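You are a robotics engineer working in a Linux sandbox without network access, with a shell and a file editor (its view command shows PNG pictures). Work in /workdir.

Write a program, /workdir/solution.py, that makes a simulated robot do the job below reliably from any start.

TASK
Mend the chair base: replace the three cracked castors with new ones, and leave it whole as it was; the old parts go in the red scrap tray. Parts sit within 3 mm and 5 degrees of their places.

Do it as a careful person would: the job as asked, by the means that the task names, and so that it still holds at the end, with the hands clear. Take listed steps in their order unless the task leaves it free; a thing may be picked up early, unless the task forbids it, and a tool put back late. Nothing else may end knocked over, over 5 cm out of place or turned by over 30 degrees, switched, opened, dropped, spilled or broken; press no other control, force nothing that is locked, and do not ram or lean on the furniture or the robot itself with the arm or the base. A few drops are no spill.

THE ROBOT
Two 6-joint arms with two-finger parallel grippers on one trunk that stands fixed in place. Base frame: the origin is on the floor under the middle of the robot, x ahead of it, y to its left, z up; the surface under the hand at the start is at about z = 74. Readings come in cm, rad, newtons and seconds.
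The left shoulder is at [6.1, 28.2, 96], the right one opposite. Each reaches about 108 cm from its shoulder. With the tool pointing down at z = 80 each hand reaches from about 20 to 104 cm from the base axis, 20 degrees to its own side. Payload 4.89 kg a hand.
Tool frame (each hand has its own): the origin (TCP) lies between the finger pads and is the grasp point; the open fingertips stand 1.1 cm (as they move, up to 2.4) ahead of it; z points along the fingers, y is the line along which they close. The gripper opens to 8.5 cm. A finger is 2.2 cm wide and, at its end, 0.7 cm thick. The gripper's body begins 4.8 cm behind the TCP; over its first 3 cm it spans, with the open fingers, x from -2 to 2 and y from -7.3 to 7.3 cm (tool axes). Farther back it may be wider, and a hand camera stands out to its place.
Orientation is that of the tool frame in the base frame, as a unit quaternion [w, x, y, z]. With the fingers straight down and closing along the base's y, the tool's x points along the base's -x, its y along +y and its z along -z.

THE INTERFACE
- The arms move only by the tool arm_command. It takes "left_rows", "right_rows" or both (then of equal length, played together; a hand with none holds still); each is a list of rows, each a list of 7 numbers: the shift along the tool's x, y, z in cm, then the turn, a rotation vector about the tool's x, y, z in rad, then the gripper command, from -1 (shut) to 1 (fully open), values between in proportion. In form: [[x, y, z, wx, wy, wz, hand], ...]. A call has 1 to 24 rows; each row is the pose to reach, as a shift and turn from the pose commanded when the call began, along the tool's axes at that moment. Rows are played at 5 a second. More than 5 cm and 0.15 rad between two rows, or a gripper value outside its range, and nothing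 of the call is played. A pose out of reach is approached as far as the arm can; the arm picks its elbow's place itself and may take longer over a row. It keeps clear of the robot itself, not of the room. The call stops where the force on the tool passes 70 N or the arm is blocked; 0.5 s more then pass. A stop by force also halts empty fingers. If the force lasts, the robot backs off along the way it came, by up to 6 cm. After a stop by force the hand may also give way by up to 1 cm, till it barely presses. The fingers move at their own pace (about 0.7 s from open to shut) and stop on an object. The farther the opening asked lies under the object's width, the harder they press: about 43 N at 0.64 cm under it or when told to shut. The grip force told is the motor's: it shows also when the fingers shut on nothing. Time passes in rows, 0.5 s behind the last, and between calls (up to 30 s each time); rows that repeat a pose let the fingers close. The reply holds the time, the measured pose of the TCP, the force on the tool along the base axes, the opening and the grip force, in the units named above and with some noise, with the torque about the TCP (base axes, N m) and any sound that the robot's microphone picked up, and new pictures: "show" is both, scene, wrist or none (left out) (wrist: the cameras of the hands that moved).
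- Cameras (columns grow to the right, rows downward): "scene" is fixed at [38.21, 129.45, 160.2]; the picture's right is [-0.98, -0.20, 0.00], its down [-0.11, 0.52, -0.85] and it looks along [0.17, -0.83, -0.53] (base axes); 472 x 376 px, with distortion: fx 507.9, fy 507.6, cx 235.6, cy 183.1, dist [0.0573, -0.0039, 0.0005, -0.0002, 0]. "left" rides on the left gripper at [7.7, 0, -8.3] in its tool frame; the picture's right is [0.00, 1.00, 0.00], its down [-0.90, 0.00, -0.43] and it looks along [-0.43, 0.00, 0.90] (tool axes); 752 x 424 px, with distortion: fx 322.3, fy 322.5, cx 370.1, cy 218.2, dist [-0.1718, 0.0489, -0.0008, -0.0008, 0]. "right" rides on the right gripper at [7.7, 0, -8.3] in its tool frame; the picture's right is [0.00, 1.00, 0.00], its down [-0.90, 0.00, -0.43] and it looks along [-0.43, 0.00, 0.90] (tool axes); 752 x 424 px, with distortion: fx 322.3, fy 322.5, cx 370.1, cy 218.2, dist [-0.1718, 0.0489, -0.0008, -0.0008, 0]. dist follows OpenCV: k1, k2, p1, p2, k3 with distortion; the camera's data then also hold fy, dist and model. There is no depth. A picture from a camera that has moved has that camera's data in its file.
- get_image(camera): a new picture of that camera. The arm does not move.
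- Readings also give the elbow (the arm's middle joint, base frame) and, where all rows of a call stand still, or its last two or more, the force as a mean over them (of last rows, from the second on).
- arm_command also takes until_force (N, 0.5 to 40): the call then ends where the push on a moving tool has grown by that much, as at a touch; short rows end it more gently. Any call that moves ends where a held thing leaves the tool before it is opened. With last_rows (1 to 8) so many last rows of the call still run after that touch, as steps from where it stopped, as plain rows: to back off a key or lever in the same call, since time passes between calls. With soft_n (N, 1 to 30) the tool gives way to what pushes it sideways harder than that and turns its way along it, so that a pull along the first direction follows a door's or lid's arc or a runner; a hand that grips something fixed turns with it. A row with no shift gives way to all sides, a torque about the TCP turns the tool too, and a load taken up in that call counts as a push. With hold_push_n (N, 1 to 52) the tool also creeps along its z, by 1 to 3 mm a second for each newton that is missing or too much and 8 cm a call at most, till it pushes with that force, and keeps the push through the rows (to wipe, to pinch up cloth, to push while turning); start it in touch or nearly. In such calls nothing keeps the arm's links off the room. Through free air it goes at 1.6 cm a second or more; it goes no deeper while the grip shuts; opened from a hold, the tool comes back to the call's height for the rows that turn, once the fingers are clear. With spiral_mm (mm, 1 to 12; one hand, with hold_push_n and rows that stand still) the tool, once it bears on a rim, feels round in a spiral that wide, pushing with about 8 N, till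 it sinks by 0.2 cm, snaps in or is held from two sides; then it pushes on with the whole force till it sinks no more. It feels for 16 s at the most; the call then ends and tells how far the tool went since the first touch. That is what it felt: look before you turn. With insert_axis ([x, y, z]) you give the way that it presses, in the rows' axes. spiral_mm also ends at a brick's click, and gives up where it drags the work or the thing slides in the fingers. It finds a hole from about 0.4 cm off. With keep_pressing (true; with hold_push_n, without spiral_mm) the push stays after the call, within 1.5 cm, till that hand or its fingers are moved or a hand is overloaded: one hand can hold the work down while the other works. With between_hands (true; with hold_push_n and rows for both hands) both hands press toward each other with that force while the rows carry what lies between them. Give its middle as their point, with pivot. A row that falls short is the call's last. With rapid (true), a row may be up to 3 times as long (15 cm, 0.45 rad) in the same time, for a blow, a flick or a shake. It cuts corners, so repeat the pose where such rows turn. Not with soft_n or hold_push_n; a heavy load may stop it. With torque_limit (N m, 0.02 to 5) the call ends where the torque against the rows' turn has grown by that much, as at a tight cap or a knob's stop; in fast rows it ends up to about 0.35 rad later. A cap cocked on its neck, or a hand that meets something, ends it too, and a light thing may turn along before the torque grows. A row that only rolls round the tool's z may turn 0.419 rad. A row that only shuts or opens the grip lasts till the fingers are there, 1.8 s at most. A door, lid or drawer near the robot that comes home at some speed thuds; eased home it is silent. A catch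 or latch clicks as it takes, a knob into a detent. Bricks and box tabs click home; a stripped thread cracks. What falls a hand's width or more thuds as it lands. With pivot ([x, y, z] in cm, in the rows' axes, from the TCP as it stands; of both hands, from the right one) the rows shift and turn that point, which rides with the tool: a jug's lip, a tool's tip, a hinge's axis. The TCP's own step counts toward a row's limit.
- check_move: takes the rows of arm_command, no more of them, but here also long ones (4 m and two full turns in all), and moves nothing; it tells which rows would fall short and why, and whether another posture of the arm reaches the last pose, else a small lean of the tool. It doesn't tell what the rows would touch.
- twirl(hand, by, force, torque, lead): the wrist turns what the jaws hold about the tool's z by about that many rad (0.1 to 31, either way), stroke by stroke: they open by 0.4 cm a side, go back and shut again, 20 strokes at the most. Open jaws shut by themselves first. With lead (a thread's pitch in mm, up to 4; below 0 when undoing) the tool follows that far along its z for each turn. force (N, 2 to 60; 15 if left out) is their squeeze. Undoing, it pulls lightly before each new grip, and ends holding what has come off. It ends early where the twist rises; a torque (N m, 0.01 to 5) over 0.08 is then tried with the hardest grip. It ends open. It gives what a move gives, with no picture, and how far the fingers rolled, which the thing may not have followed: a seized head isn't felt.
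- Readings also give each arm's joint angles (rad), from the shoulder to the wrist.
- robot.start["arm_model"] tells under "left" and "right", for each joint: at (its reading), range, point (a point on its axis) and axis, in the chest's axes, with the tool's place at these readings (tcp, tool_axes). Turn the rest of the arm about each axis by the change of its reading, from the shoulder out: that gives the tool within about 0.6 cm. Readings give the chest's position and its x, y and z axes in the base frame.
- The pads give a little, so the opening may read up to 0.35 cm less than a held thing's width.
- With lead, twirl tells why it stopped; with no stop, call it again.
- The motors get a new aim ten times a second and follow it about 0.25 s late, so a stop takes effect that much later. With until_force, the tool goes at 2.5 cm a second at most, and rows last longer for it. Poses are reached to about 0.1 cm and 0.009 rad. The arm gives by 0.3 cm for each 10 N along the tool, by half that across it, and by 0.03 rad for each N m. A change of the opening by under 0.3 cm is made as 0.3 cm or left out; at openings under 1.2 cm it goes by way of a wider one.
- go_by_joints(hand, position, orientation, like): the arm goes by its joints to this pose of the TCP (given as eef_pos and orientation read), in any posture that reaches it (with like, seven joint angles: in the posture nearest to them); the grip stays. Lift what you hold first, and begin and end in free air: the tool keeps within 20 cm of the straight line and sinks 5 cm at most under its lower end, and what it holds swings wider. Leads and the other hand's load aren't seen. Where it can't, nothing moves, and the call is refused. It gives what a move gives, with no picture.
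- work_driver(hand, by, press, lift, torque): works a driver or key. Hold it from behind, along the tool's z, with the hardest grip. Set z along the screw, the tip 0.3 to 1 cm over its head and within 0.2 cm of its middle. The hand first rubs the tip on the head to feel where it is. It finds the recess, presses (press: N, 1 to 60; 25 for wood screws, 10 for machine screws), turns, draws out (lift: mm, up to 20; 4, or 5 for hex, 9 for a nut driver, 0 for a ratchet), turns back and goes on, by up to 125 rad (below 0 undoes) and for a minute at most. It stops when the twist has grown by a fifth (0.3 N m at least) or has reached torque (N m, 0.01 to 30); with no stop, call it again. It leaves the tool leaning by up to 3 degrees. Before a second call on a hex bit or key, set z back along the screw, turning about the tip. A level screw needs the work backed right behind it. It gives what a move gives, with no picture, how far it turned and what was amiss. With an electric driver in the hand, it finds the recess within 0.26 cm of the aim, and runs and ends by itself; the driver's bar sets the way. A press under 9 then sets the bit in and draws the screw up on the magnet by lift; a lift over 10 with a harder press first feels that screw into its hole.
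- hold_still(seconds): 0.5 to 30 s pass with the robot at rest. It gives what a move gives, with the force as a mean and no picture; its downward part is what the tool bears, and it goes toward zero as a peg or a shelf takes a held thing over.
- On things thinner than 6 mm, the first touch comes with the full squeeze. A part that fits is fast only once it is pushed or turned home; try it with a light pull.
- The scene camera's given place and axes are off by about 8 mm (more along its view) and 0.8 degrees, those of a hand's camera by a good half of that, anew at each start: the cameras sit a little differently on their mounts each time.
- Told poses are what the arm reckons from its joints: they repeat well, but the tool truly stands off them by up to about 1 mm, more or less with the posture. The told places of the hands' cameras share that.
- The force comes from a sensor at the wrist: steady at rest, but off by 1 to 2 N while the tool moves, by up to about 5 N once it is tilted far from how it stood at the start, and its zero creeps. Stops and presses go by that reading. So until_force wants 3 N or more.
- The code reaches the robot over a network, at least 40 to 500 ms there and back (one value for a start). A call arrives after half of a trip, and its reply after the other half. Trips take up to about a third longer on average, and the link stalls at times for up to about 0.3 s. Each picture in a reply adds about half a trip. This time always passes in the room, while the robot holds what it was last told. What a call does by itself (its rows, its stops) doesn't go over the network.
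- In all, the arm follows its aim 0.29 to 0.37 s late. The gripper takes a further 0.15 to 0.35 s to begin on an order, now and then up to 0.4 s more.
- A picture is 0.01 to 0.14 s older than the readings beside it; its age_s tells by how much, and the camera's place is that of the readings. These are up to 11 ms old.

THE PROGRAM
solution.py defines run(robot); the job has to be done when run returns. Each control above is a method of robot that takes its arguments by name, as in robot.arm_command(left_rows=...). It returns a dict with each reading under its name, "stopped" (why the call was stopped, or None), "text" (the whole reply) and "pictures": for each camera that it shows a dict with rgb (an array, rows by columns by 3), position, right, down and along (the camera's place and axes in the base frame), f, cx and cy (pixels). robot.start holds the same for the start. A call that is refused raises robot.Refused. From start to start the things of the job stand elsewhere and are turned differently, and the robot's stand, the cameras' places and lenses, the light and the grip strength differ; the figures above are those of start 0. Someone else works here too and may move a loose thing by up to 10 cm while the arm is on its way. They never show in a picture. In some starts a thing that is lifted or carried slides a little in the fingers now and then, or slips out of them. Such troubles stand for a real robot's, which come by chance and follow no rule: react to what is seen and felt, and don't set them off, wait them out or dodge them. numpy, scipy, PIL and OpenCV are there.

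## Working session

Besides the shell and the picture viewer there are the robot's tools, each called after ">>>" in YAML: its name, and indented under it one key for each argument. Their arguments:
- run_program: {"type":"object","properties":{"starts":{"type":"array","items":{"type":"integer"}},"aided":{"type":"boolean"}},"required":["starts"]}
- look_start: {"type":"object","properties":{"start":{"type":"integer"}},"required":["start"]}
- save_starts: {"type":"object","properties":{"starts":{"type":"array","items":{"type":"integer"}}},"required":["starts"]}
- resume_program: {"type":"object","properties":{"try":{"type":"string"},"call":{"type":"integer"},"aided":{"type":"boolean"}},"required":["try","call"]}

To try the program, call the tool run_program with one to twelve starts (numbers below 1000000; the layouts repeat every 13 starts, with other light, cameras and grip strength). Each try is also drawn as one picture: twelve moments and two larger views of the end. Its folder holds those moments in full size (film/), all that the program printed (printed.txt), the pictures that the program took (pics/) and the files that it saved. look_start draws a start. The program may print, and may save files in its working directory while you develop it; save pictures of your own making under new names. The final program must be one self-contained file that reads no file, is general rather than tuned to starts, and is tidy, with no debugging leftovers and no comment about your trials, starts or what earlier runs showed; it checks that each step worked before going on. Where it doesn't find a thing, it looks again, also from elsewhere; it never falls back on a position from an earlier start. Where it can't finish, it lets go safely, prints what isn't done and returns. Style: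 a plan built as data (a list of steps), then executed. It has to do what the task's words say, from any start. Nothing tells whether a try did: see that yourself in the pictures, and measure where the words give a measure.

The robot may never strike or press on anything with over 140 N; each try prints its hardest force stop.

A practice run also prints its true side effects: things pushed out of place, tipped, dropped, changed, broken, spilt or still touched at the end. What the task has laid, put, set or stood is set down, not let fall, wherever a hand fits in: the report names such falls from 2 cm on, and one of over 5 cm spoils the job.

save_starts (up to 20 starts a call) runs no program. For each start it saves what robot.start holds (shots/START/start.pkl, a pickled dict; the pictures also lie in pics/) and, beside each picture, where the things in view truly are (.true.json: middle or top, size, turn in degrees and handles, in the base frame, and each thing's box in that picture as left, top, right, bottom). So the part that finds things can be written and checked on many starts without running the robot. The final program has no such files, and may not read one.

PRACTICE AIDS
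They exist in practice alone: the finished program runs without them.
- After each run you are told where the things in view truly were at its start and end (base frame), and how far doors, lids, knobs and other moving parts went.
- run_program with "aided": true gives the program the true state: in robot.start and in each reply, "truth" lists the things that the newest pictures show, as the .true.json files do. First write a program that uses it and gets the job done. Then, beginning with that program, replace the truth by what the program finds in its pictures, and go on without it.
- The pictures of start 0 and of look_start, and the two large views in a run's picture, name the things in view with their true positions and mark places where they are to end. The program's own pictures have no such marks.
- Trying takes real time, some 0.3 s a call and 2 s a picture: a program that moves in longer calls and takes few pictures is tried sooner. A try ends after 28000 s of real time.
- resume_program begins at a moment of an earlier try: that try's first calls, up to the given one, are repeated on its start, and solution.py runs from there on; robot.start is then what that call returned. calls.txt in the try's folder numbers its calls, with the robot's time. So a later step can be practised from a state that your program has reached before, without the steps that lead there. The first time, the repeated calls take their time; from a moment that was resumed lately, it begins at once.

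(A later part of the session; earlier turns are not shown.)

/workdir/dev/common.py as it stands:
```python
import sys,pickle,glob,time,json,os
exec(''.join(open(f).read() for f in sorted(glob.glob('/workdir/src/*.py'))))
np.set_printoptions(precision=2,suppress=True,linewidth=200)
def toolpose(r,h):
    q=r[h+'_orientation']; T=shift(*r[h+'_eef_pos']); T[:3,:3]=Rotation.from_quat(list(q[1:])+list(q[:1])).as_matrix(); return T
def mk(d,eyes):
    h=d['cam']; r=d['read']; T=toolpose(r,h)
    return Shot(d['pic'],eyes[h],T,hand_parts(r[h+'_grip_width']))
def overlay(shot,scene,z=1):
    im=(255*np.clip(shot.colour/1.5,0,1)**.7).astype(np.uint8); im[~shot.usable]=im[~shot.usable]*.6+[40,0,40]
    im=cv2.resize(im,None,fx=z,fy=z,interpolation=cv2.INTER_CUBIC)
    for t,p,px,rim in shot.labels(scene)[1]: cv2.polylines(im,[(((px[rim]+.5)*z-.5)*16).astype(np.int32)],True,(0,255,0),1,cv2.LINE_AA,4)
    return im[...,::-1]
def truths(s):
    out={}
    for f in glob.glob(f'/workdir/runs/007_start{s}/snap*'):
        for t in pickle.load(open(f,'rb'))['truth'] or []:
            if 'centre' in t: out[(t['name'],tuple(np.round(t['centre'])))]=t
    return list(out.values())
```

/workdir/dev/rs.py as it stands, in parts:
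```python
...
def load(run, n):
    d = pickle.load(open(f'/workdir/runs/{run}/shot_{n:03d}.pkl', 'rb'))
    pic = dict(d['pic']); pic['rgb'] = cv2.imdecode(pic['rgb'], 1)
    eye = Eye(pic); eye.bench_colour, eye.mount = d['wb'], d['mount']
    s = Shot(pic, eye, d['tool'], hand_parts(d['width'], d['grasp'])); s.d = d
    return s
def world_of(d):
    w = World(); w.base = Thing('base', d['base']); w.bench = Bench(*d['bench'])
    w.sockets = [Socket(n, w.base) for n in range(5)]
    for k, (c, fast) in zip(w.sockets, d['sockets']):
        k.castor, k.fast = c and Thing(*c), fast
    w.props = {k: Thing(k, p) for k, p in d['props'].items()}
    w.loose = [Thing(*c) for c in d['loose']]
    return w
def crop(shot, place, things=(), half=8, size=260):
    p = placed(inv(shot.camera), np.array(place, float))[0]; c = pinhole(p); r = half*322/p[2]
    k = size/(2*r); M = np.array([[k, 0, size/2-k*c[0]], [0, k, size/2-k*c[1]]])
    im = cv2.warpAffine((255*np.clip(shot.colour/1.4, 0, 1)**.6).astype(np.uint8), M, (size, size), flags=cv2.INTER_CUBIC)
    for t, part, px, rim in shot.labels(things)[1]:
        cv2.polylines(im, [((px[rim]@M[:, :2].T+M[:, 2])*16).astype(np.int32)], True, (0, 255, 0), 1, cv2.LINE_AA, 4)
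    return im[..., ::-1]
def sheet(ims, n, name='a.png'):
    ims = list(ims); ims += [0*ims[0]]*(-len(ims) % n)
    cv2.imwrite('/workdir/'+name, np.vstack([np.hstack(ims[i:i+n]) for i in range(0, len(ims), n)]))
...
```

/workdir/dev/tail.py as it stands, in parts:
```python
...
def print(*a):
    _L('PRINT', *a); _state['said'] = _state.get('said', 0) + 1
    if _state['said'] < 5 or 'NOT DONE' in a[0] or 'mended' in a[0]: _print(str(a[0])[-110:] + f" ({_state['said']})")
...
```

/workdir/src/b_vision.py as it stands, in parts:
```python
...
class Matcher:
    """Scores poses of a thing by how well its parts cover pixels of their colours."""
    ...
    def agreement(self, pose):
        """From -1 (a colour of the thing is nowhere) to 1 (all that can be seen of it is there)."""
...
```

>>> run_program:
  starts: [20,21,22,23,24,25,26,27,28,29,31,32]
  aided: true

```text
start 20: the program ran to its end; ended at 738 s after 348 calls; force stops 0; side effects: none; picture: runs/013_start20/film.png
truly, at the start (base frame, cm): blue castor middle [51.9, 50.4, 76.3], turned -13.0 degrees; blue castor middle [58.8, 5.2, 76.3], turned 54.0 degrees; blue castor middle [95.1, -13.9, 84.3], turned -90.0 degrees; blue castor middle [95.1, 13.9, 84.3], turned -90.0 degrees; blue castor middle [76.2, 14.6, 76.3], turned -176.0 degrees; cracked castor middle [52.4, 0.0, 84.3], turned -90.0 degrees; cracked castor middle [68.7, -22.4, 84.3], turned -90.0 degrees; cracked castor middle [68.7, 22.4, 84.3], turned -90.0 degrees; scrap tray top [62.0, -38.5, 74.4], turned -90.0 degrees; castor block middle [58.8, 23.9, 75.4], turned -100.0 degrees; red scrap tray middle [62.0, -38.5, 76.7], turned -90.0 degrees
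truly, at the end (base frame, cm): blue castor middle [68.7, -22.4, 84.3], turned -90.0 degrees; blue castor middle [68.7, 22.4, 84.3], turned -91.0 degrees; blue castor middle [95.1, -13.9, 84.3], turned -90.0 degrees; blue castor middle [95.1, 13.9, 84.3], turned -90.0 degrees; blue castor middle [52.4, 0.0, 84.3], turned -90.0 degrees; cracked castor middle [68.6, -35.2, 76.0], turned 150.0 degrees; cracked castor middle [55.4, -35.2, 76.0], turned -150.0 degrees; cracked castor middle [59.7, -41.8, 76.0], turned 180.0 degrees; scrap tray top [62.0, -38.5, 74.4], turned -90.0 degrees
stand a new castor in leg 4: the castor slipped out of the fingers (1)
stand a new castor in leg 4: the castor no longer lies as it did (2)
stand a new castor in leg 2: no castor can be got hold of (3)
The chair base is mended. (4)

start 21: the program ran to its end; ended at 657 s after 267 calls; force stops 0; side effects: none; picture: runs/013_start21/film.png
truly, at the start (base frame, cm): blue castor middle [75.5, 17.3, 76.3], turned 168.0 degrees; blue castor middle [74.2, 32.4, 76.3], turned -68.0 degrees; blue castor middle [90.1, -13.9, 84.3], turned -90.0 degrees; blue castor middle [90.1, 13.9, 84.3], turned -90.0 degrees; blue castor middle [47.9, 9.1, 76.3], turned -123.0 degrees; cracked castor middle [47.4, 0.0, 84.3], turned -90.0 degrees; cracked castor middle [63.7, -22.4, 84.3], turned -90.0 degrees; cracked castor middle [63.7, 22.4, 84.3], turned -90.0 degrees; scrap tray top [72.9, -30.6, 74.4], turned -34.0 degrees; red scrap tray middle [72.9, -30.6, 76.7], turned -34.0 degrees; castor block middle [50.8, 30.0, 75.4], turned -90.0 degrees
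truly, at the end (base frame, cm): blue castor middle [63.7, 22.5, 84.3], turned -90.0 degrees; blue castor middle [63.7, -22.5, 84.3], turned -91.0 degrees; blue castor middle [90.1, -13.9, 84.3], turned -90.0 degrees; blue castor middle [90.1, 13.9, 84.3], turned -90.0 degrees; blue castor middle [47.4, 0.0, 84.3], turned -90.0 degrees; cracked castor middle [73.9, -23.2, 76.0], turned -154.0 degrees; cracked castor middle [66.5, -34.3, 76.0], turned -95.0 degrees; cracked castor middle [74.4, -34.4, 76.0], turned -125.0 degrees; scrap tray top [72.9, -30.6, 74.4], turned -34.0 degrees
The chair base is mended. (1)

start 22: the program ran to its end; ended at 548 s after 269 calls; force stops 0; side effects: none; picture: runs/013_start22/film.png
truly, at the start (base frame, cm): blue castor middle [44.7, 45.1, 76.3], turned 153.0 degrees; blue castor middle [51.8, 30.1, 76.3], turned 42.0 degrees; blue castor middle [80.1, -18.9, 84.3], turned -90.0 degrees; blue castor middle [80.1, 8.9, 84.3], turned -90.0 degrees; blue castor middle [43.5, 5.9, 76.3], turned -180.0 degrees; cracked castor middle [37.4, -5.0, 84.3], turned -90.0 degrees; cracked castor middle [53.7, -27.4, 84.3], turned -90.0 degrees; cracked castor middle [53.7, 17.4, 84.3], turned -90.0 degrees; scrap tray top [47.0, -43.5, 74.4], turned -90.0 degrees; chair base leaflet middle [80.0, 34.8, 87.3], turned -91.0 degrees; castor block middle [40.8, 25.0, 75.4], turned -90.0 degrees; red scrap tray middle [47.0, -43.5, 76.7], turned -90.0 degrees
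truly, at the end (base frame, cm): blue castor middle [37.4, -5.0, 84.3], turned -91.0 degrees; blue castor middle [53.7, -27.5, 84.3], turned -91.0 degrees; blue castor middle [80.1, -18.9, 84.3], turned -90.0 degrees; blue castor middle [80.1, 8.9, 84.3], turned -90.0 degrees; blue castor middle [53.7, 17.5, 84.3], turned -89.0 degrees; cracked castor middle [53.6, -46.7, 76.0], turned 30.0 degrees; cracked castor middle [40.1, -39.7, 76.0], turned -150.0 degrees; cracked castor middle [44.7, -47.2, 76.0], turned -180.0 degrees; scrap tray top [47.0, -43.5, 74.4], turned -90.0 degrees
The chair base is mended. (1)

start 23: the program ran to its end; ended at 689 s after 329 calls; force stops 0; side effects: none; picture: runs/013_start23/film.png
truly, at the start (base frame, cm): blue castor middle [86.5, 32.2, 76.3], turned -71.0 degrees; blue castor middle [62.5, 44.2, 76.3], turned 57.0 degrees; blue castor middle [95.1, -8.9, 84.3], turned -90.0 degrees; blue castor middle [95.1, 18.9, 84.3], turned -90.0 degrees; blue castor middle [77.1, 21.0, 76.3], turned 22.0 degrees; cracked castor middle [52.4, 5.0, 84.3], turned -90.0 degrees; cracked castor middle [68.7, -17.4, 84.3], turned -90.0 degrees; cracked castor middle [68.7, 27.4, 84.3], turned -90.0 degrees; scrap tray top [62.0, -33.5, 74.4], turned -90.0 degrees; castor block middle [55.4, 36.4, 75.4], turned -93.0 degrees; red scrap tray middle [62.0, -33.5, 76.7], turned -90.0 degrees; chair base leaflet middle [102.9, 44.0, 87.3], turned -90.0 degrees
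truly, at the end (base frame, cm): blue castor middle [68.7, -17.5, 84.3], turned -90.0 degrees; blue castor middle [68.7, 27.4, 84.3], turned -91.0 degrees; blue castor middle [95.1, -8.9, 84.3], turned -90.0 degrees; blue castor middle [95.1, 18.9, 84.3], turned -90.0 degrees; blue castor middle [52.4, 5.0, 84.3], turned -90.0 degrees; cracked castor middle [68.9, -29.9, 76.0], turned 150.0 degrees; cracked castor middle [55.3, -30.2, 76.0], turned -150.0 degrees; cracked castor middle [59.7, -36.9, 76.0], turned -180.0 degrees; scrap tray top [62.0, -33.5, 74.4], turned -90.0 degrees
stand a new castor in leg 2: the castor slipped out of the fingers (1)
The chair base is mended. (2)

start 24: the program ran to its end; ended at 738 s after 329 calls; force stops 0; side effects: none; picture: runs/013_start24/film.png
truly, at the start (base frame, cm): blue castor middle [47.2, 55.1, 76.3], turned -158.0 degrees; blue castor middle [65.9, 18.1, 76.3], turned -22.0 degrees; blue castor middle [85.1, -8.9, 84.3], turned -90.0 degrees; blue castor middle [85.1, 18.9, 84.3], turned -90.0 degrees; blue castor middle [57.5, 36.7, 76.3], turned -144.0 degrees; cracked castor middle [42.4, 5.0, 84.3], turned -90.0 degrees; cracked castor middle [58.7, -17.4, 84.3], turned -90.0 degrees; cracked castor middle [58.7, 27.4, 84.3], turned -90.0 degrees; scrap tray top [64.5, -22.2, 74.4], turned 136.0 degrees; red scrap tray middle [64.5, -22.2, 76.7], turned 136.0 degrees; castor block middle [45.8, 35.0, 75.4], turned -90.0 degrees
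truly, at the end (base frame, cm): blue castor middle [42.4, 5.0, 84.3], turned -91.0 degrees; blue castor middle [58.7, 27.4, 84.3], turned -90.0 degrees; blue castor middle [85.1, -8.9, 84.3], turned -90.0 degrees; blue castor middle [85.1, 18.9, 84.3], turned -90.0 degrees; blue castor middle [58.7, -17.5, 84.3], turned -91.0 degrees; cracked castor middle [66.8, -15.4, 76.0], turned -164.0 degrees; cracked castor middle [57.5, -24.9, 76.0], turned -104.0 degrees; cracked castor middle [65.3, -26.3, 76.0], turned -134.0 degrees; scrap tray top [64.6, -22.3, 74.4], turned 136.0 degrees
stand a new castor in leg 3: the castor no longer lies as it did (1)
stand a new castor in leg 2: no castor can be got hold of (2)
The chair base is mended. (3)

start 25: the program ran to its end; ended at 669 s after 340 calls; force stops 0; side effects: none; picture: runs/013_start25/film.png
truly, at the start (base frame, cm): blue castor middle [58.5, 43.0, 76.3], turned 166.0 degrees; blue castor middle [51.8, 6.4, 76.3], turned 58.0 degrees; blue castor middle [85.1, -13.8, 84.3], turned -90.0 degrees; blue castor middle [85.1, 13.9, 84.3], turned -90.0 degrees; blue castor middle [57.2, 31.3, 76.3], turned 79.0 degrees; cracked castor middle [42.4, 0.0, 84.3], turned -90.0 degrees; cracked castor middle [58.7, -22.4, 84.3], turned -90.0 degrees; cracked castor middle [58.7, 22.5, 84.3], turned -90.0 degrees; scrap tray top [52.0, -38.5, 74.4], turned -90.0 degrees; castor block middle [45.8, 30.0, 75.4], turned -90.0 degrees; red scrap tray middle [52.0, -38.5, 76.7], turned -90.0 degrees
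truly, at the end (base frame, cm): blue castor middle [58.7, -22.4, 84.3], turned -90.0 degrees; blue castor middle [58.7, 22.5, 84.3], turned -90.0 degrees; blue castor middle [85.1, -13.8, 84.3], turned -90.0 degrees; blue castor middle [85.1, 13.9, 84.3], turned -90.0 degrees; blue castor middle [42.4, 0.0, 84.3], turned -91.0 degrees; cracked castor middle [58.6, -35.1, 76.0], turned 150.0 degrees; cracked castor middle [45.3, -35.2, 76.0], turned -150.0 degrees; cracked castor middle [54.5, -41.9, 76.0], turned -180.0 degrees; scrap tray top [52.0, -38.5, 74.4], turned -90.0 degrees
stand a new castor in leg 2: no castor can be got hold of (1)
The chair base is mended. (2)

start 26: the program ran to its end; ended at 648 s after 298 calls; force stops 0; side effects: none; picture: runs/013_start26/film.png
truly, at the start (base frame, cm): blue castor middle [69.1, 48.8, 76.3], turned -36.0 degrees; blue castor middle [49.5, 16.0, 76.3], turned 172.0 degrees; blue castor middle [90.1, -8.9, 84.3], turned -90.0 degrees; blue castor middle [90.1, 18.9, 84.3], turned -90.0 degrees; blue castor middle [52.3, -5.6, 76.3], turned -162.0 degrees; cracked castor middle [47.4, 5.0, 84.3], turned -90.0 degrees; cracked castor middle [63.7, -17.4, 84.3], turned -90.0 degrees; cracked castor middle [63.7, 27.4, 84.3], turned -90.0 degrees; scrap tray top [57.0, -33.5, 74.4], turned -90.0 degrees; castor block middle [50.8, 35.0, 75.4], turned -90.0 degrees; red scrap tray middle [57.0, -33.5, 76.7], turned -90.0 degrees
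truly, at the end (base frame, cm): blue castor middle [47.4, 5.0, 84.3], turned -89.0 degrees; blue castor middle [63.7, -17.5, 84.3], turned -90.0 degrees; blue castor middle [90.1, -8.9, 84.3], turned -90.0 degrees; blue castor middle [90.1, 18.9, 84.3], turned -90.0 degrees; blue castor middle [63.7, 27.4, 84.3], turned -90.0 degrees; cracked castor middle [63.8, -37.1, 76.0], turned 30.0 degrees; cracked castor middle [50.3, -30.2, 76.0], turned -150.0 degrees; cracked castor middle [59.6, -30.0, 76.0], turned 0.0 degrees; scrap tray top [57.0, -33.5, 74.4], turned -90.0 degrees
stand a new castor in leg 3: the castor slipped out of the fingers (1)
The chair base is mended. (2)

start 27: the program ran to its end; ended at 593 s after 265 calls; force stops 0; side effects: none; picture: runs/013_start27/film.png
truly, at the start (base frame, cm): blue castor middle [53.3, 32.1, 76.3], turned -26.0 degrees; blue castor middle [43.9, 27.7, 78.1], turned 97.0 degrees; blue castor middle [85.1, -13.9, 84.3], turned -90.0 degrees; blue castor middle [85.1, 13.9, 84.3], turned -90.0 degrees; blue castor middle [72.6, 18.4, 76.3], turned -144.0 degrees; cracked castor middle [42.4, 0.0, 84.3], turned -90.0 degrees; cracked castor middle [58.7, -22.4, 84.3], turned -90.0 degrees; cracked castor middle [58.7, 22.4, 84.3], turned -90.0 degrees; scrap tray top [57.8, -32.3, 74.4], turned -56.0 degrees; red scrap tray middle [57.8, -32.3, 76.7], turned -56.0 degrees; chair base leaflet middle [92.9, 39.0, 87.3], turned -90.0 degrees; castor block middle [42.4, 32.3, 75.4], turned -96.0 degrees
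truly, at the end (base frame, cm): blue castor middle [42.4, 0.0, 84.3], turned -90.0 degrees; blue castor middle [58.7, -22.5, 84.3], turned -91.0 degrees; blue castor middle [85.1, -13.9, 84.3], turned -90.0 degrees; blue castor middle [85.1, 13.9, 84.3], turned -90.0 degrees; blue castor middle [58.7, 22.4, 84.3], turned -90.0 degrees; cracked castor middle [65.1, -31.3, 76.0], turned 64.0 degrees; cracked castor middle [50.4, -33.4, 76.0], turned -117.0 degrees; cracked castor middle [57.8, -36.5, 76.0], turned -147.0 degrees; scrap tray top [57.8, -32.3, 74.4], turned -56.0 degrees
The chair base is mended. (1)

start 28: the program ran to its end; ended at 765 s after 322 calls; force stops 0; side effects: none; picture: runs/013_start28/film.png
truly, at the start (base frame, cm): blue castor middle [42.6, 4.3, 76.3], turned -14.0 degrees; blue castor middle [70.4, 9.5, 76.3], turned 29.0 degrees; blue castor middle [85.1, -18.8, 84.3], turned -90.0 degrees; blue castor middle [85.1, 8.9, 84.3], turned -90.0 degrees; blue castor middle [52.2, 2.8, 76.3], turned 59.0 degrees; cracked castor middle [42.4, -5.0, 84.3], turned -90.0 degrees; cracked castor middle [58.7, -27.4, 84.3], turned -90.0 degrees; cracked castor middle [58.7, 17.5, 84.3], turned -90.0 degrees; scrap tray top [64.0, -36.5, 74.4], turned -145.0 degrees; red scrap tray middle [64.0, -36.5, 76.7], turned -145.0 degrees; castor block middle [45.8, 25.0, 75.4], turned -90.0 degrees
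truly, at the end (base frame, cm): blue castor middle [58.7, -27.4, 84.3], turned -88.0 degrees; blue castor middle [42.4, -5.0, 84.3], turned -89.0 degrees; blue castor middle [85.1, -18.8, 84.3], turned -90.0 degrees; blue castor middle [85.1, 8.9, 84.3], turned -90.0 degrees; blue castor middle [58.7, 17.5, 84.3], turned -89.0 degrees; cracked castor middle [57.5, -33.8, 76.0], turned -115.0 degrees; cracked castor middle [65.2, -44.0, 76.0], turned -25.0 degrees; cracked castor middle [65.4, -32.4, 76.0], turned -55.0 degrees; scrap tray top [64.0, -36.5, 74.4], turned -145.0 degrees
stand a new castor in leg 2: the fingers did not close on the wheels (1)
stand a new castor in leg 2: no castor can be got hold of (2)
The chair base is mended. (3)

start 29: the program ran to its end; ended at 680 s after 344 calls; force stops 0; side effects: none; picture: runs/013_start29/film.png
truly, at the start (base frame, cm): blue castor middle [59.7, 38.8, 76.3], turned -179.0 degrees; blue castor middle [76.5, 23.5, 76.3], turned 158.0 degrees; blue castor middle [90.1, -23.9, 84.3], turned -90.0 degrees; blue castor middle [90.1, 3.9, 84.3], turned -90.0 degrees; blue castor middle [50.6, -0.4, 76.3], turned 170.0 degrees; cracked castor middle [47.4, -10.0, 84.3], turned -90.0 degrees; cracked castor middle [63.7, -32.4, 84.3], turned -90.0 degrees; cracked castor middle [63.7, 12.4, 84.3], turned -90.0 degrees; scrap tray top [57.0, -48.5, 74.4], turned -90.0 degrees; castor block middle [50.8, 20.0, 75.4], turned -90.0 degrees; red scrap tray middle [57.0, -48.5, 76.7], turned -90.0 degrees
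truly, at the end (base frame, cm): blue castor middle [63.7, -32.5, 84.3], turned -90.0 degrees; blue castor middle [47.4, -10.0, 84.3], turned -91.0 degrees; blue castor middle [90.1, -23.9, 84.3], turned -90.0 degrees; blue castor middle [90.1, 3.9, 84.3], turned -90.0 degrees; blue castor middle [63.7, 12.4, 84.3], turned -90.0 degrees; cracked castor middle [63.6, -45.3, 76.0], turned 150.0 degrees; cracked castor middle [50.3, -45.2, 76.0], turned -150.0 degrees; cracked castor middle [54.7, -51.9, 76.0], turned 180.0 degrees; scrap tray top [57.0, -48.5, 74.4], turned -90.0 degrees
The chair base is mended. (1)

start 31: the program ran to its end; ended at 760 s after 349 calls; force stops 0; side effects: none; picture: runs/013_start31/film.png
truly, at the start (base frame, cm): blue castor middle [58.7, 41.0, 76.3], turned -33.0 degrees; blue castor middle [45.2, 58.4, 76.3], turned -23.0 degrees; blue castor middle [85.1, -3.9, 84.3], turned -90.0 degrees; blue castor middle [85.1, 23.9, 84.3], turned -90.0 degrees; blue castor middle [57.1, 51.7, 76.3], turned -11.0 degrees; cracked castor middle [42.4, 10.0, 84.3], turned -90.0 degrees; cracked castor middle [58.7, -12.4, 84.3], turned -90.0 degrees; cracked castor middle [58.7, 32.4, 84.3], turned -90.0 degrees; scrap tray top [52.0, -28.5, 74.4], turned -90.0 degrees; castor block middle [45.8, 40.0, 75.4], turned -90.0 degrees; red scrap tray middle [52.0, -28.5, 76.7], turned -90.0 degrees; chair base leaflet middle [92.0, 49.0, 87.3], turned -91.0 degrees
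truly, at the end (base frame, cm): blue castor middle [58.7, -12.5, 84.3], turned -91.0 degrees; blue castor middle [42.4, 10.0, 84.3], turned -90.0 degrees; blue castor middle [85.1, -3.9, 84.3], turned -90.0 degrees; blue castor middle [85.1, 23.9, 84.3], turned -90.0 degrees; blue castor middle [58.7, 32.4, 84.3], turned -90.0 degrees; cracked castor middle [58.6, -31.7, 76.0], turned 30.0 degrees; cracked castor middle [45.4, -25.2, 76.0], turned -150.0 degrees; cracked castor middle [53.3, -25.1, 76.0], turned 0.0 degrees; scrap tray top [52.0, -28.5, 74.4], turned -90.0 degrees
stand a new castor in leg 3: the castor slipped out of the fingers (1)
stand a new castor in leg 2: no castor can be got hold of (2)
stand a new castor in leg 2: the castor slipped out of the fingers (3)
The chair base is mended. (4)

start 32: the program ran to its end; ended at 1137 s after 540 calls; force stops 0; side effects: none; picture: runs/013_start32/film.png
truly, at the start (base frame, cm): blue castor middle [66.6, 23.6, 76.3], turned -18.0 degrees; blue castor middle [40.2, 18.6, 76.3], turned -14.0 degrees; blue castor middle [85.1, -3.8, 84.3], turned -90.0 degrees; blue castor middle [85.1, 23.9, 84.3], turned -90.0 degrees; blue castor middle [39.9, 32.2, 76.3], turned -89.0 degrees; cracked castor middle [42.4, 10.0, 84.3], turned -90.0 degrees; cracked castor middle [58.7, -12.4, 84.3], turned -90.0 degrees; cracked castor middle [58.7, 32.5, 84.3], turned -90.0 degrees; scrap tray top [52.0, -28.5, 74.4], turned -90.0 degrees; red scrap tray middle [52.0, -28.5, 76.7], turned -90.0 degrees; chair base leaflet middle [92.3, 49.3, 87.3], turned -91.0 degrees; castor block middle [45.8, 40.0, 75.4], turned -90.0 degrees
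truly, at the end (base frame, cm): blue castor middle [58.7, 32.5, 84.3], turned -89.0 degrees; blue castor middle [58.7, -12.4, 84.3], turned -89.0 degrees; blue castor middle [85.1, -3.8, 84.3], turned -90.0 degrees; blue castor middle [85.1, 23.9, 84.3], turned -90.0 degrees; blue castor middle [42.4, 10.0, 84.3], turned -90.0 degrees; cracked castor middle [58.7, -31.7, 76.0], turned 30.0 degrees; cracked castor middle [45.3, -25.1, 76.0], turned -151.0 degrees; cracked castor middle [53.3, -25.1, 76.0], turned 0.0 degrees; scrap tray top [52.0, -28.5, 74.4], turned -90.0 degrees
stand a new castor in leg 3: the left arm was held up on its way (1)
stand a new castor in leg 2: the stem did not find the hole (2)
The chair base is mended. (3)
```

```bash
cd /workdir && cat dev/lg.sh; for s in 20 24 25 28 31 32; do echo "--- $s"; grep -E "SETBACK|UPDATE|FOUND" runs/013_start$s/log.txt | tail -n +5 | cut -c1-190 | sed 's/array//g; s/  */ /g'; done; grep -h WALL runs/013_*/log.txt | cut -d' ' -f5- | tr '\n' ' '
```

```text
#!/bin/sh
# usage: lg.sh run from to
grep -v "\]    \." runs/$1/log.txt | grep -v "confirm tray.*True\|confirm block.*True\|confirm.* None\|confirm cracked" | sed 's/_run_module_as_main _run_code <module> run carry_out//; s/array//g; s/  */ /g; s/\[ /[/g' | awk -v a=$2 -v b=$3 '{n=substr($1,3)+0; if (n>=a && n<=b) print}' | cut -c1-${4:-200}
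--- 20
[c83 p19 231s] SETBACK the castor slipped out of the fingers < _run_module_as_main _run_code <module> run carry_out attempt stand aim carry travel go follow _cmd command
[c96 p23 262s] FOUND new [77.47 15.16 76.31] True err [-0.22 0.31 0.01] tilt 90.0/90
[c96 p23 263s] FOUND new [50.26 51.3 76.31] True err [-0.03 -0.03 0.01] tilt 90.0/90
[c96 p23 267s] FOUND new [57.44 10.37 79.59] True err [-2.69 4.79 2.68] tilt 60.9/90
[c96 p23 267s] UPDATE missing [] [('cracked', ([ 55.9 , -36.26, 76.86])), ('cracked', ([ 67.82, -36.2 , 76.86])), ('cracked', ([ 59.64, -43.06, 76.86])), ('new', ([77.
[c100 p24 285s] SETBACK the castor no longer lies as it did < _run_module_as_main _run_code <module> run carry_out attempt stand fetch pick_up take_hold
[c111 p28 308s] FOUND new [60.27 4.98 76.31] True err [-0.02 0.05 0.01] tilt 90.0/90
[c111 p28 308s] UPDATE missing [] [('cracked', ([ 55.92, -36.1 , 76.86])), ('cracked', ([ 67.82, -36.2 , 76.86])), ('cracked', ([ 59.55, -42.85, 76.86])), ('new', ([77
[c256 p39 662s] FOUND new [54.4 51.48 76.31] True err [ 0. -0.01 0.01] tilt 90.0/90
[c256 p39 662s] UPDATE missing [] [('cracked', ([ 55.92, -36.1 , 76.86])), ('cracked', ([ 67.82, -36.2 , 76.86])), ('cracked', ([ 59.55, -42.85, 76.86])), ('new', ([54
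[c256 p39 662s] SETBACK no castor can be got hold of < _run_module_as_main _run_code <module> run carry_out attempt stand fetch shift_closer
[c267 p43 686s] FOUND new [54.43 51.47 76.31] True err [ 0.02 -0.02 0.01] tilt 90.0/90
[c267 p43 686s] UPDATE missing [] [('cracked', ([ 55.92, -36.1 , 76.86])), ('cracked', ([ 67.82, -36.2 , 76.86])), ('cracked', ([ 59.55, -42.85, 76.86])), ('new', ([54
[c347 p55 856s] UPDATE missing [] [('cracked', ([ 55.99, -36.19, 76.86])), ('cracked', ([ 67.78, -36.12, 76.86])), ('cracked', ([ 59.58, -43.05, 76.86]))] ['new', 'new', 'n
--- 24
[c147 p21 405s] SETBACK the castor no longer lies as it did < _run_module_as_main _run_code <module> run carry_out attempt stand fetch pick_up take_hold
[c159 p25 436s] FOUND new [56.21 49.93 76.33] True err [0.03 0.04 0.03] tilt 90.0/90
[c159 p25 436s] UPDATE missing [] [('new', ([64.38, 18.48, 76.33])), ('cracked', ([ 58.7 , -25.25, 76.88])), ('cracked', ([ 67.01, -16.61, 76.88])), ('cracked', ([ 66.1
[c241 p33 647s] FOUND new [64.36 42.38 76.33] True err [-0.04 0.07 0.03] tilt 90.0/90
[c241 p33 647s] UPDATE missing [] [('cracked', ([ 58.7 , -25.25, 76.88])), ('cracked', ([ 67.01, -16.61, 76.88])), ('cracked', ([ 66.15, -27.25, 76.88])), ('new', ([64
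[c241 p33 647s] SETBACK no castor can be got hold of < _run_module_as_main _run_code <module> run carry_out attempt stand fetch shift_closer
[c252 p37 672s] FOUND new [64.36 42.36 76.33] True err [-0.05 0.05 0.03] tilt 90.0/90
[c252 p37 672s] UPDATE missing [] [('cracked', ([ 58.7 , -25.25, 76.88])), ('cracked', ([ 67.01, -16.61, 76.88])), ('cracked', ([ 66.15, -27.25, 76.88])), ('new', ([64
[c328 p49 859s] UPDATE missing [] [('cracked', ([ 58.75, -25.27, 76.88])), ('cracked', ([ 67.08, -16.68, 76.88])), ('cracked', ([ 66.16, -27.35, 76.88]))] ['new', 'new', 'n
--- 25
[c248 p29 598s] FOUND new [64.48 37.55 76.38] True err [-0.02 0.04 0.08] tilt 90.0/90
[c248 p29 598s] UPDATE missing [] [('cracked', ([ 45.95, -36.23, 76.93])), ('cracked', ([ 58.01, -36.19, 76.93])), ('cracked', ([ 54.51, -43.08, 76.93])), ('new', ([64
[c248 p29 598s] SETBACK no castor can be got hold of < _run_module_as_main _run_code <module> run carry_out attempt stand fetch shift_closer
[c259 p33 620s] FOUND new [64.5 37.55 76.38] True err [-0.01 0.05 0.08] tilt 90.0/90
[c259 p33 620s] UPDATE missing [] [('cracked', ([ 45.95, -36.23, 76.93])), ('cracked', ([ 58.01, -36.19, 76.93])), ('cracked', ([ 54.51, -43.08, 76.93])), ('new', ([64
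[c339 p45 803s] UPDATE missing [] [('cracked', ([ 45.96, -36.2 , 76.93])), ('cracked', ([ 57.91, -36.13, 76.93])), ('cracked', ([ 54.43, -43.11, 76.93]))] ['new', 'new', 'n
--- 28
[c199 p23 557s] SETBACK the fingers did not close on the wheels < _run_module_as_main _run_code <module> run carry_out attempt stand fetch shift_closer pick_up take_hold
[c211 p27 586s] FOUND new [43.04 2.06 76.39] True err [-0.03 -0.02 0.09] tilt 90.0/90
[c211 p27 586s] UPDATE missing ['tray'] [('cracked', ([ 65.68, -42.92, 76.94])), ('cracked', ([ 58.63, -34.33, 76.94])), ('cracked', ([ 66.39, -31.74, 76.94])), ('new', arr
[c236 p33 657s] FOUND new [64.48 32.43 76.39] True err [-0.01 0.01 0.09] tilt 90.0/90
[c236 p33 657s] UPDATE missing ['tray'] [('cracked', ([ 65.68, -42.92, 76.94])), ('cracked', ([ 58.63, -34.33, 76.94])), ('cracked', ([ 66.39, -31.74, 76.94])), ('new', arr
[c236 p33 657s] SETBACK no castor can be got hold of < _run_module_as_main _run_code <module> run carry_out attempt stand fetch shift_closer
[c247 p37 684s] FOUND new [64.47 32.43 76.39] True err [-0.02 0.01 0.09] tilt 90.0/90
[c247 p37 684s] UPDATE missing ['tray'] [('cracked', ([ 65.68, -42.92, 76.94])), ('cracked', ([ 58.63, -34.33, 76.94])), ('cracked', ([ 66.39, -31.74, 76.94])), ('new', arr
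[c321 p49 869s] UPDATE missing [] [('cracked', ([ 65.73, -42.85, 76.94])), ('cracked', ([ 58.69, -34.26, 76.94])), ('cracked', ([ 66.38, -31.71, 76.94]))] ['new', 'new', 'n
--- 31
[c149 p21 402s] SETBACK the castor slipped out of the fingers < _run_module_as_main _run_code <module> run carry_out attempt stand aim carry travel go follow _cmd command
[c161 p25 432s] FOUND new [54. 46.46 76.47] True err [-0.03 0.08 -0.07] tilt 110.9/111
[c161 p25 432s] UPDATE missing [] [('new', ([43.76, 58.89, 76.32])), ('cracked', ([ 45.97, -26.25, 76.87])), ('cracked', ([ 57.91, -30.52, 76.87])), ('cracked', ([ 53.3
[c243 p34 637s] FOUND new [62.94 58. 76.32] True err [-0. 0.13 0.02] tilt 90.0/90
[c243 p34 637s] UPDATE missing [] [('cracked', ([ 45.97, -26.25, 76.87])), ('cracked', ([ 57.91, -30.52, 76.87])), ('cracked', ([ 53.31, -23.87, 76.87])), ('new', ([62
[c243 p34 638s] SETBACK no castor can be got hold of < _run_module_as_main _run_code <module> run carry_out attempt stand fetch shift_closer
[c254 p38 665s] FOUND new [62.94 58. 76.32] True err [-0.01 0.14 0.02] tilt 90.0/90
[c254 p38 665s] UPDATE missing [] [('cracked', ([ 45.97, -26.25, 76.87])), ('cracked', ([ 57.91, -30.52, 76.87])), ('cracked', ([ 53.31, -23.87, 76.87])), ('new', ([62
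[c262 p39 682s] SETBACK the castor slipped out of the fingers < _run_module_as_main _run_code <module> run carry_out attempt stand aim carry travel go follow _cmd command
[c273 p43 708s] FOUND new [69.92 60.98 76.55] True err [-0.08 0.06 0.06] tilt 113.2/111
[c273 p43 708s] UPDATE missing [] [('cracked', ([ 45.97, -26.25, 76.87])), ('cracked', ([ 57.91, -30.52, 76.87])), ('cracked', ([ 53.31, -23.87, 76.87])), ('new', ([69
[c348 p55 889s] UPDATE missing [] [('cracked', ([ 46.1 , -26.2 , 76.87])), ('cracked', ([ 58.07, -30.62, 76.87])), ('cracked', ([ 53.29, -23.78, 76.87]))] ['new', 'new', 'n
--- 32
[c161 p26 452s] FOUND new [64.6 47.48 76.35] True err [-0.01 -0.02 0.05] tilt 90.0/90
[c161 p26 452s] UPDATE missing [] [('new', ([65.1 , 23.86, 76.35])), ('cracked', ([ 46. , -26.15, 76.9 ])), ('cracked', ([ 58.07, -30.59, 76.9 ])), ('cracked', ([ 53.3
[c185 p29 513s] SETBACK the left arm was held up on its way < _run_module_as_main _run_code <module> run carry_out attempt stand fetch shift_closer look_again shots_from travel go
[c194 p30 533s] SETBACK the left arm was held up on its way < _run_module_as_main _run_code <module> run carry_out attempt recover look_again shots_from travel go
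[c429 p45 1037s] SETBACK the stem did not find the hole < _run_module_as_main _run_code <module> run carry_out attempt stand
[c441 p48 1064s] UPDATE missing [] [('cracked', ([ 46. , -26.15, 76.9 ])), ('cracked', ([ 58.07, -30.59, 76.9 ])), ('cracked', ([ 53.33, -23.81, 76.9 ]))] ['new', None, 'n
[c459 p53 1108s] FOUND new [ 79.07 -20.06 76.35] True err [-0.02 -0.03 0.05] tilt 90.0/90
[c459 p53 1108s] UPDATE missing [] [('cracked', ([ 46.14, -26.13, 76.9 ])), ('cracked', ([ 58.2, -30.5, 76.9])), ('cracked', ([ 53.48, -23.75, 76.9 ])), ('new', ([ 79.
[c539 p65 1280s] UPDATE missing [] [('cracked', ([ 46. , -26.15, 76.9 ])), ('cracked', ([ 58.05, -30.51, 76.9 ])), ('cracked', ([ 53.27, -23.7 , 76.9 ]))] ['new', 'new', '
True [-4.44  4.65] True [-6.64  2.37] True [-5.5   1.21] True [-4.29  3.43] True [-1.22  8.82] True [-4.98  2.63] True [-4.24  4.55] True [-3.76  5.92] True [-6.14  2.24] False [-1.61  4.33] True [-2.36  4.13] True [-3.67  3.4 ] True [-4.14  4.99] True [-4.84  2.48] True [-4.99  3.65] True [-5.46  5.3 ] False [-4.71  1.27] True [-4.95  1.79] True [-1.88  6.63] True [-2.95  6.31] True [-2.01  5.91] True [-8.33  0.51] True [-10.87  -0.95] True [-3.91  3.28] True [-4.26  3.91] True [0.35 7.55] True [-3.81  5.02] True [1.68 8.05] True [-2.54  5.36] False [-3.48  2.07] False [-3.19  2.35] True [-0.94  5.51] True [-3.82  2.88] True [-6.45  2.04] True [-3.58  3.08] True [-5.88  3.95] True [-1.36  6.22] True [-5.26  2.24] True [-3.63  3.86] False [-2.09  2.41] False [-3.37  2.13] False [-3.11  2.08] True [-9.18  2.41] 
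```

```bash
cd /workdir && dev/lg.sh 013_start20 75 100 170; echo; grep -E "^\[c(19[3-9]|20[01]) " runs/013_start28/log.txt | cut -c1-170; grep "confirm tray" runs/013_start28/log.txt | cut -c1-100; echo; grep -E "^\[c(18[2-9]|19[0-5]) " runs/013_start32/log.txt | cut -c1-250
```

```text
[c75 p18 213s] == stand
[c75 p18 213s] PICK left new [50.42 50.49 76.31] toolz [-0.38 0.77 -0.52] goal [65.93 -24.15 85.76] -120
[c80 p19 224s] confirm new [50.5 50.56 76.31] True [0.07 0.07 0. 0. 0. 0. ] err [0.1 0. 0.01] tilt 90.0/90
[c83 p19 231s] SETBACK the castor slipped out of the fingers < attempt stand aim carry travel go follow _cmd command
[c83 p19 231s] PRINT stand a new castor in leg 4: the castor slipped out of the fingers
[c83 p19 231s] == recover
[c96 p23 259s] confirm new [77.63 14.92 76.31] False [0. 0. 0. 0. 0. 0.] err [-0.03 -0.07 0.01] tilt 90.0/90
[c96 p23 259s] confirm new [60.32 4.95 76.31] False [0. 0. 0. 0. 0. 0.] err [0.03 0.02 0.01] tilt 90.0/90
[c96 p23 262s] FOUND new [77.47 15.16 76.31] True err [-0.22 0.31 0.01] tilt 90.0/90
[c96 p23 263s] FOUND new [50.26 51.3 76.31] True err [-0.03 -0.03 0.01] tilt 90.0/90
[c96 p23 267s] FOUND new [57.44 10.37 79.59] True err [-2.69 4.79 2.68] tilt 60.9/90
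[c96 p23 267s] UPDATE missing [] [('cracked', ([55.9 , -36.26, 76.86])), ('cracked', ([67.82, -36.2 , 76.86])), ('cracked', ([59.64, -43.06, 76.86])), ('new', ([77.47, 15
[c96 p23 267s] == stand
[c96 p23 267s] PICK right new [57.44 10.37 79.59] toolz [0.42 0. -0.91] goal [68.93 -22.41 85.76] 0
[c100 p24 285s] confirm new [57.44 10.37 79.59] False [0. 0. 0. 0. 0. 0.] err [-2.69 4.79 2.68] tilt 60.9/90
[c100 p24 285s] SETBACK the castor no longer lies as it did < attempt stand fetch pick_up take_hold
[c100 p24 285s] PRINT stand a new castor in leg 4: the castor no longer lies as it did
[c100 p24 285s] == recover

[c193 p22 540s]    . r 2 [ 38.08 -28.59 140.02] F [ 0.7  0.5 -0.9] w 6.2  
[c194 p22 545s]    . l 24 [51.52  1.39 86.43] F [-0.6 -0.5  0.8] w 6.24  
[c195 p23 546s] confirm new [51.6   1.33 76.39] True [ 0.01 -0.02  0.    0.    0.    0.  ] err [-0.02 -0.08  0.09] tilt 90.0/90
[c196 p23 551s]    . l 7 [51.6   1.35 79.48] F [-0.3  0.   0.7] w 6.24  
[c197 p23 552s]    . l 2 [51.59  1.35 79.47] F [-0.1  0.6  0.8] w 6.24  
[c198 p23 554s]    . l 2 [51.59  1.35 79.48] F [0.  0.2 0.6] w 6.24  
[c199 p23 557s]    . l 2 [51.56  1.34 79.49] F [-0.2  0.4  0.2] w 0.0  
[c199 p23 557s] SETBACK the fingers did not close on the wheels < _run_module_as_main _run_code <module> run carry_out attempt stand fetch shift_closer pick_up take_hold
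[c199 p23 557s] PRINT stand a new castor in leg 2: the fingers did not close on the wheels
[c199 p23 557s] == recover
[c200 p23 559s]    . l 2 [51.57  1.34 79.48] F [-0.2  0.4  0.2] w 6.24  
[c201 p23 561s]    . l 7 [51.56  1.34 86.55] F [-0.2  0.7 -0.6] w 6.24  
[c24 p12 79s] confirm tray [ 64.09 -36.53  74.04] True [-0.41  0.22  0.    0.    0.    1.61] 
[c24 p12 82s] confirm tray [ 64.   -36.5   74.04] None [0. 0. 0. 0. 0. 0.] 
[c35 p13 123s] confirm tray [ 64.01 -36.7   74.04] True [-0.07 -0.17  0.    0.    0.    0.02] 
[c57 p15 174s] confirm tray [ 63.86 -36.5   74.04] True [-0.15  0.2   0.    0.    0.   -0.02] 
[c73 p17 220s] confirm tray [ 64.01 -36.73  74.04] True [ 0.15 -0.23  0.    0.    0.    0.04] 
[c211 p27 584s] confirm tray [ 64.01 -36.73  74.04] False [0. 0. 0. 0. 0. 0.] 
[c321 p49 869s] confirm tray [ 64.1  -36.54  74.04] True [-0.15 -0.04  0.    0.    0.   -0.18] 

[c182 p29 505s]    . l 6 [ 66.94  -9.74 111.99] F [-0.2  1.4 -0.4] w 6.29  
[c183 p29 507s]    . l 9 [ 71.85 -13.99 103.45] F [ 0.1  0.9 -0.3] w 6.29  
[c184 p29 511s]    . l 24 [ 64.37  -7.49 100.  ] F [-0.7  3.1 -1.9] w 6.29  
[c185 p29 513s]    . l 4 [ 68.04 -10.58  93.86] F [ 0.3  3.3 -1. ] w 6.29  
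[c185 p29 513s] SETBACK the left arm was held up on its way < _run_module_as_main _run_code <module> run carry_out attempt stand fetch shift_closer look_again shots_from travel go
[c185 p29 513s] PRINT stand a new castor in leg 3: the left arm was held up on its way
[c185 p29 513s] == recover
[c186 p29 514s]    . l 2 [ 68.03 -10.56  93.87] F [ 0.4  3.3 -1.1] w 6.29  
[c187 p29 516s]    . l 8 [ 65.77  -8.71 100.26] F [ 0.6  2.2 -1.9] w 6.29  
[c188 p29 518s]    . l 3 [ 67.9  -10.56  93.92] F [-0.5  2.8 -1.6] w 6.29  
[c190 p30 523s]    . l 12 [ 56.91  -1.08 111.95] F [ 0.2  3.2 -2. ] w 6.29  
[c191 p30 525s]    . l 6 [ 66.89  -9.8  112.03] F [-0.3  0.9  0.3] w 6.29  
[c192 p30 527s]    . l 9 [ 71.55 -13.71 104.12] F [0.2 1.1 0.5] w 6.29  
[c193 p30 531s]    . l 24 [64.27 -7.4  99.99] F [-0.1  2.8 -1.5] w 6.29  
[c194 p30 533s]    . l 4 [ 67.9  -10.62  93.94] F [ 0.2  3.1 -1.5] w 6.29  
[c194 p30 533s] SETBACK the left arm was held up on its way < _run_module_as_main _run_code <module> run carry_out attempt recover look_again shots_from travel go
[c194 p30 533s] == stand
[c194 p30 533s] PICK left new [64.6  47.48 76.35] toolz [-0.26  0.77 -0.59] goal [42.41  9.03 85.8 ] -30
[c195 p30 537s]    . l 24 [63.17 37.11 84.96] F [ 0.1 -0.4 -0.1] w 6.29  
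```

```bash
cd /workdir && dev/lg.sh 013_start32 255 470 150 | grep -v UPDATE
```

```text
[c260 p34 703s] grasp new w 4.99 change [-0.01 0.01 0.01 0.61 0.56 -0.68] err [-0.04 0.01 -0.02] tilt 1.2/1
[c278 p34 742s] FEEL short 0.12 off [-0.04 -0.1 ]
[c282 p34 750s] WALL False [-2.09 2.41]
[c284 p35 755s] grasp new w 4.99 change [0.05 -0. 0.01 -0.01 0.11 -0.04] err [-0.05 -0. -0.01] tilt 0.1/2
[c305 p35 801s] FEEL short 0.07 off [0.06 0.19]
[c309 p35 810s] WALL False [-3.37 2.13]
[c311 p36 816s] grasp new w 4.99 change [-0.03 0.01 -0.01 -0.04 -0.5 0.11] err [-0.05 0. -0.06] tilt 0.4/2
[c321 p36 835s] FEEL short 2.11 off [0.02 -0.03]
[c323 p37 838s] grasp new w 4.99 change [-0.03 -0.03 -0. -0.07 0.04 -0.09] err [-0.01 -0.02 -0.03] tilt 0.3/2
[c331 p37 853s] FEEL short 2.12 off [-0.04 -0.01]
[c333 p38 856s] grasp new w 4.99 change [0.04 0.01 -0.01 0.04 0.15 0.01] err [-0.06 -0.09 -0. ] tilt 0.1/2
[c354 p38 895s] FEEL short 0.06 off [-0.28 -0. ]
[c358 p38 903s] WALL False [-3.11 2.08]
[c360 p39 907s] grasp new w 4.99 change [-0.02 0.02 0. -0.07 -0.09 0.12] err [-0. 0.03 -0.01] tilt 0.3/2
[c368 p39 922s] FEEL short 2.13 off [-0.03 0.03]
[c370 p40 926s] grasp new w 4.99 change [-0.01 -0.02 0.01 0.08 0.05 -0.13] err [-0.04 -0.01 -0. ] tilt 0.4/1
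[c382 p40 950s] FEEL short 2.11 off [0.08 0.07]
[c384 p41 954s] grasp new w 4.99 change [0.01 -0.01 -0. -0.14 -0.15 0.04] err [0. -0.01 -0.02] tilt 0.1/2
[c393 p41 971s] FEEL short 2.13 off [0.05 -0.01]
[c395 p42 974s] grasp new w 4.99 change [-0.02 0.03 0.02 0.11 0.06 -0.01] err [-0.07 0.01 -0.06] tilt 0.2/2
[c403 p42 990s] FEEL short 2.13 off [-0.01 0.03]
[c405 p43 993s] grasp new w 4.99 change [0.02 -0. -0. -0.09 -0. 0.1 ] err [-0.06 -0. -0.01] tilt 0.2/2
[c413 p43 1008s] FEEL short 2.13 off [0.03 0.02]
[c415 p44 1011s] grasp new w 4.99 change [-0. 0.01 -0.03 0.12 0.2 -0.11] err [-0.04 -0.08 -0.08] tilt 0.1/2
[c427 p44 1033s] FEEL short 2.15 off [0.02 -0.03]
[c429 p45 1037s] grasp new w 4.99 change [0.03 -0.04 0.03 -0.03 -0.25 -0.02] err [0.01 0. -0.03] tilt 0.2/2
[c429 p45 1037s] SETBACK the stem did not find the hole < attempt stand
[c429 p45 1037s] PRINT stand a new castor in leg 2: the stem did not find the hole
[c429 p45 1037s] == recover
[c441 p48 1064s] == stand
[c449 p49 1086s] confirm new [79.06 -20.01 76.35] True [0.06 -0.01 0. 0. 0. 0. ] err [-0.04 -0. 0.05] tilt 90.0/90
[c459 p53 1108s] FOUND new [79.07 -20.06 76.35] True err [-0.02 -0.03 0.05] tilt 90.0/90
[c459 p53 1108s] PICK right new [79.07 -20.06 76.35] toolz [-0.26 0.77 -0.59] goal [56.3 30.6 85.8] -110
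[c462 p54 1114s] confirm new [79.07 -20.01 76.35] True [0. 0.05 0. 0. 0. 0. ] err [-0.02 0.02 0.05] tilt 90.0/90
[c470 p55 1137s] grasp new w 4.99 change [0.06 0. 0.01 0.25 -0.03 -0.29] err [-0.07 -0. -0.03] tilt 0.5/1
```

```bash
cd /workdir && export OMP_NUM_THREADS=1 OPENBLAS_NUM_THREADS=1 && cat > /tmp/d2.py <<'EOF'
exec(open('/workdir/dev/rs.py').read())
ims=[]
shots=[load('013_start20',n) for n in range(20,24)]; w=world_of(shots[-1].d)
for c in w.loose:
    if c.kind=='new':
        m=Matcher(c,shots,w.scene); print(c.place,m.in_view,m.agreement(c.pose),len(m.patches))
        ims+=[crop(s,c.place,[c],size=200) for s in shots]
shots=[load('013_start28',n) for n in range(24,28)]; w=world_of(shots[-1].d); c=w.props['tray']
m=Matcher(c,shots,w.scene); print(c.place,m.in_view,m.agreement(c.pose),len(m.patches))
ims+=[crop(s,c.place,[c],half=22,size=200) for s in shots]
for n in (23,24): print([(t['centre'],t.get('turn')) for t in load('013_start28',n).d['truth'] if t['name']=='blue castor' and t['centre'][2]<83])
print(load('013_start28',23).d['truth'][0])
ims+=[crop(load('013_start28',n),[48,2,76],[],half=12,size=200) for n in range(23,27)]
sheet(ims,4)
EOF
python3 /tmp/d2.py
```

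```text
[77.63 14.92 76.31] 2.1361366624093283 0.6105396890601559 3
[60.32  4.95 76.31] 1.2092008848667843 0.04842316943553484 3
[ 64.01 -36.73  74.04] 0.35551292571566145 0.5180257995818893 2
[([52.2, 2.8, 76.3], None)]
[([43.6, 3.5, 76.3], None)]
{'name': 'blue castor', 'centre': [58.7, -27.4, 84.3], 'size': [4.7, 5.4, 8.0], 'yaw': -88.0, 'tilt': 0, 'foot_top_z': [80.3, 88.3]}
```

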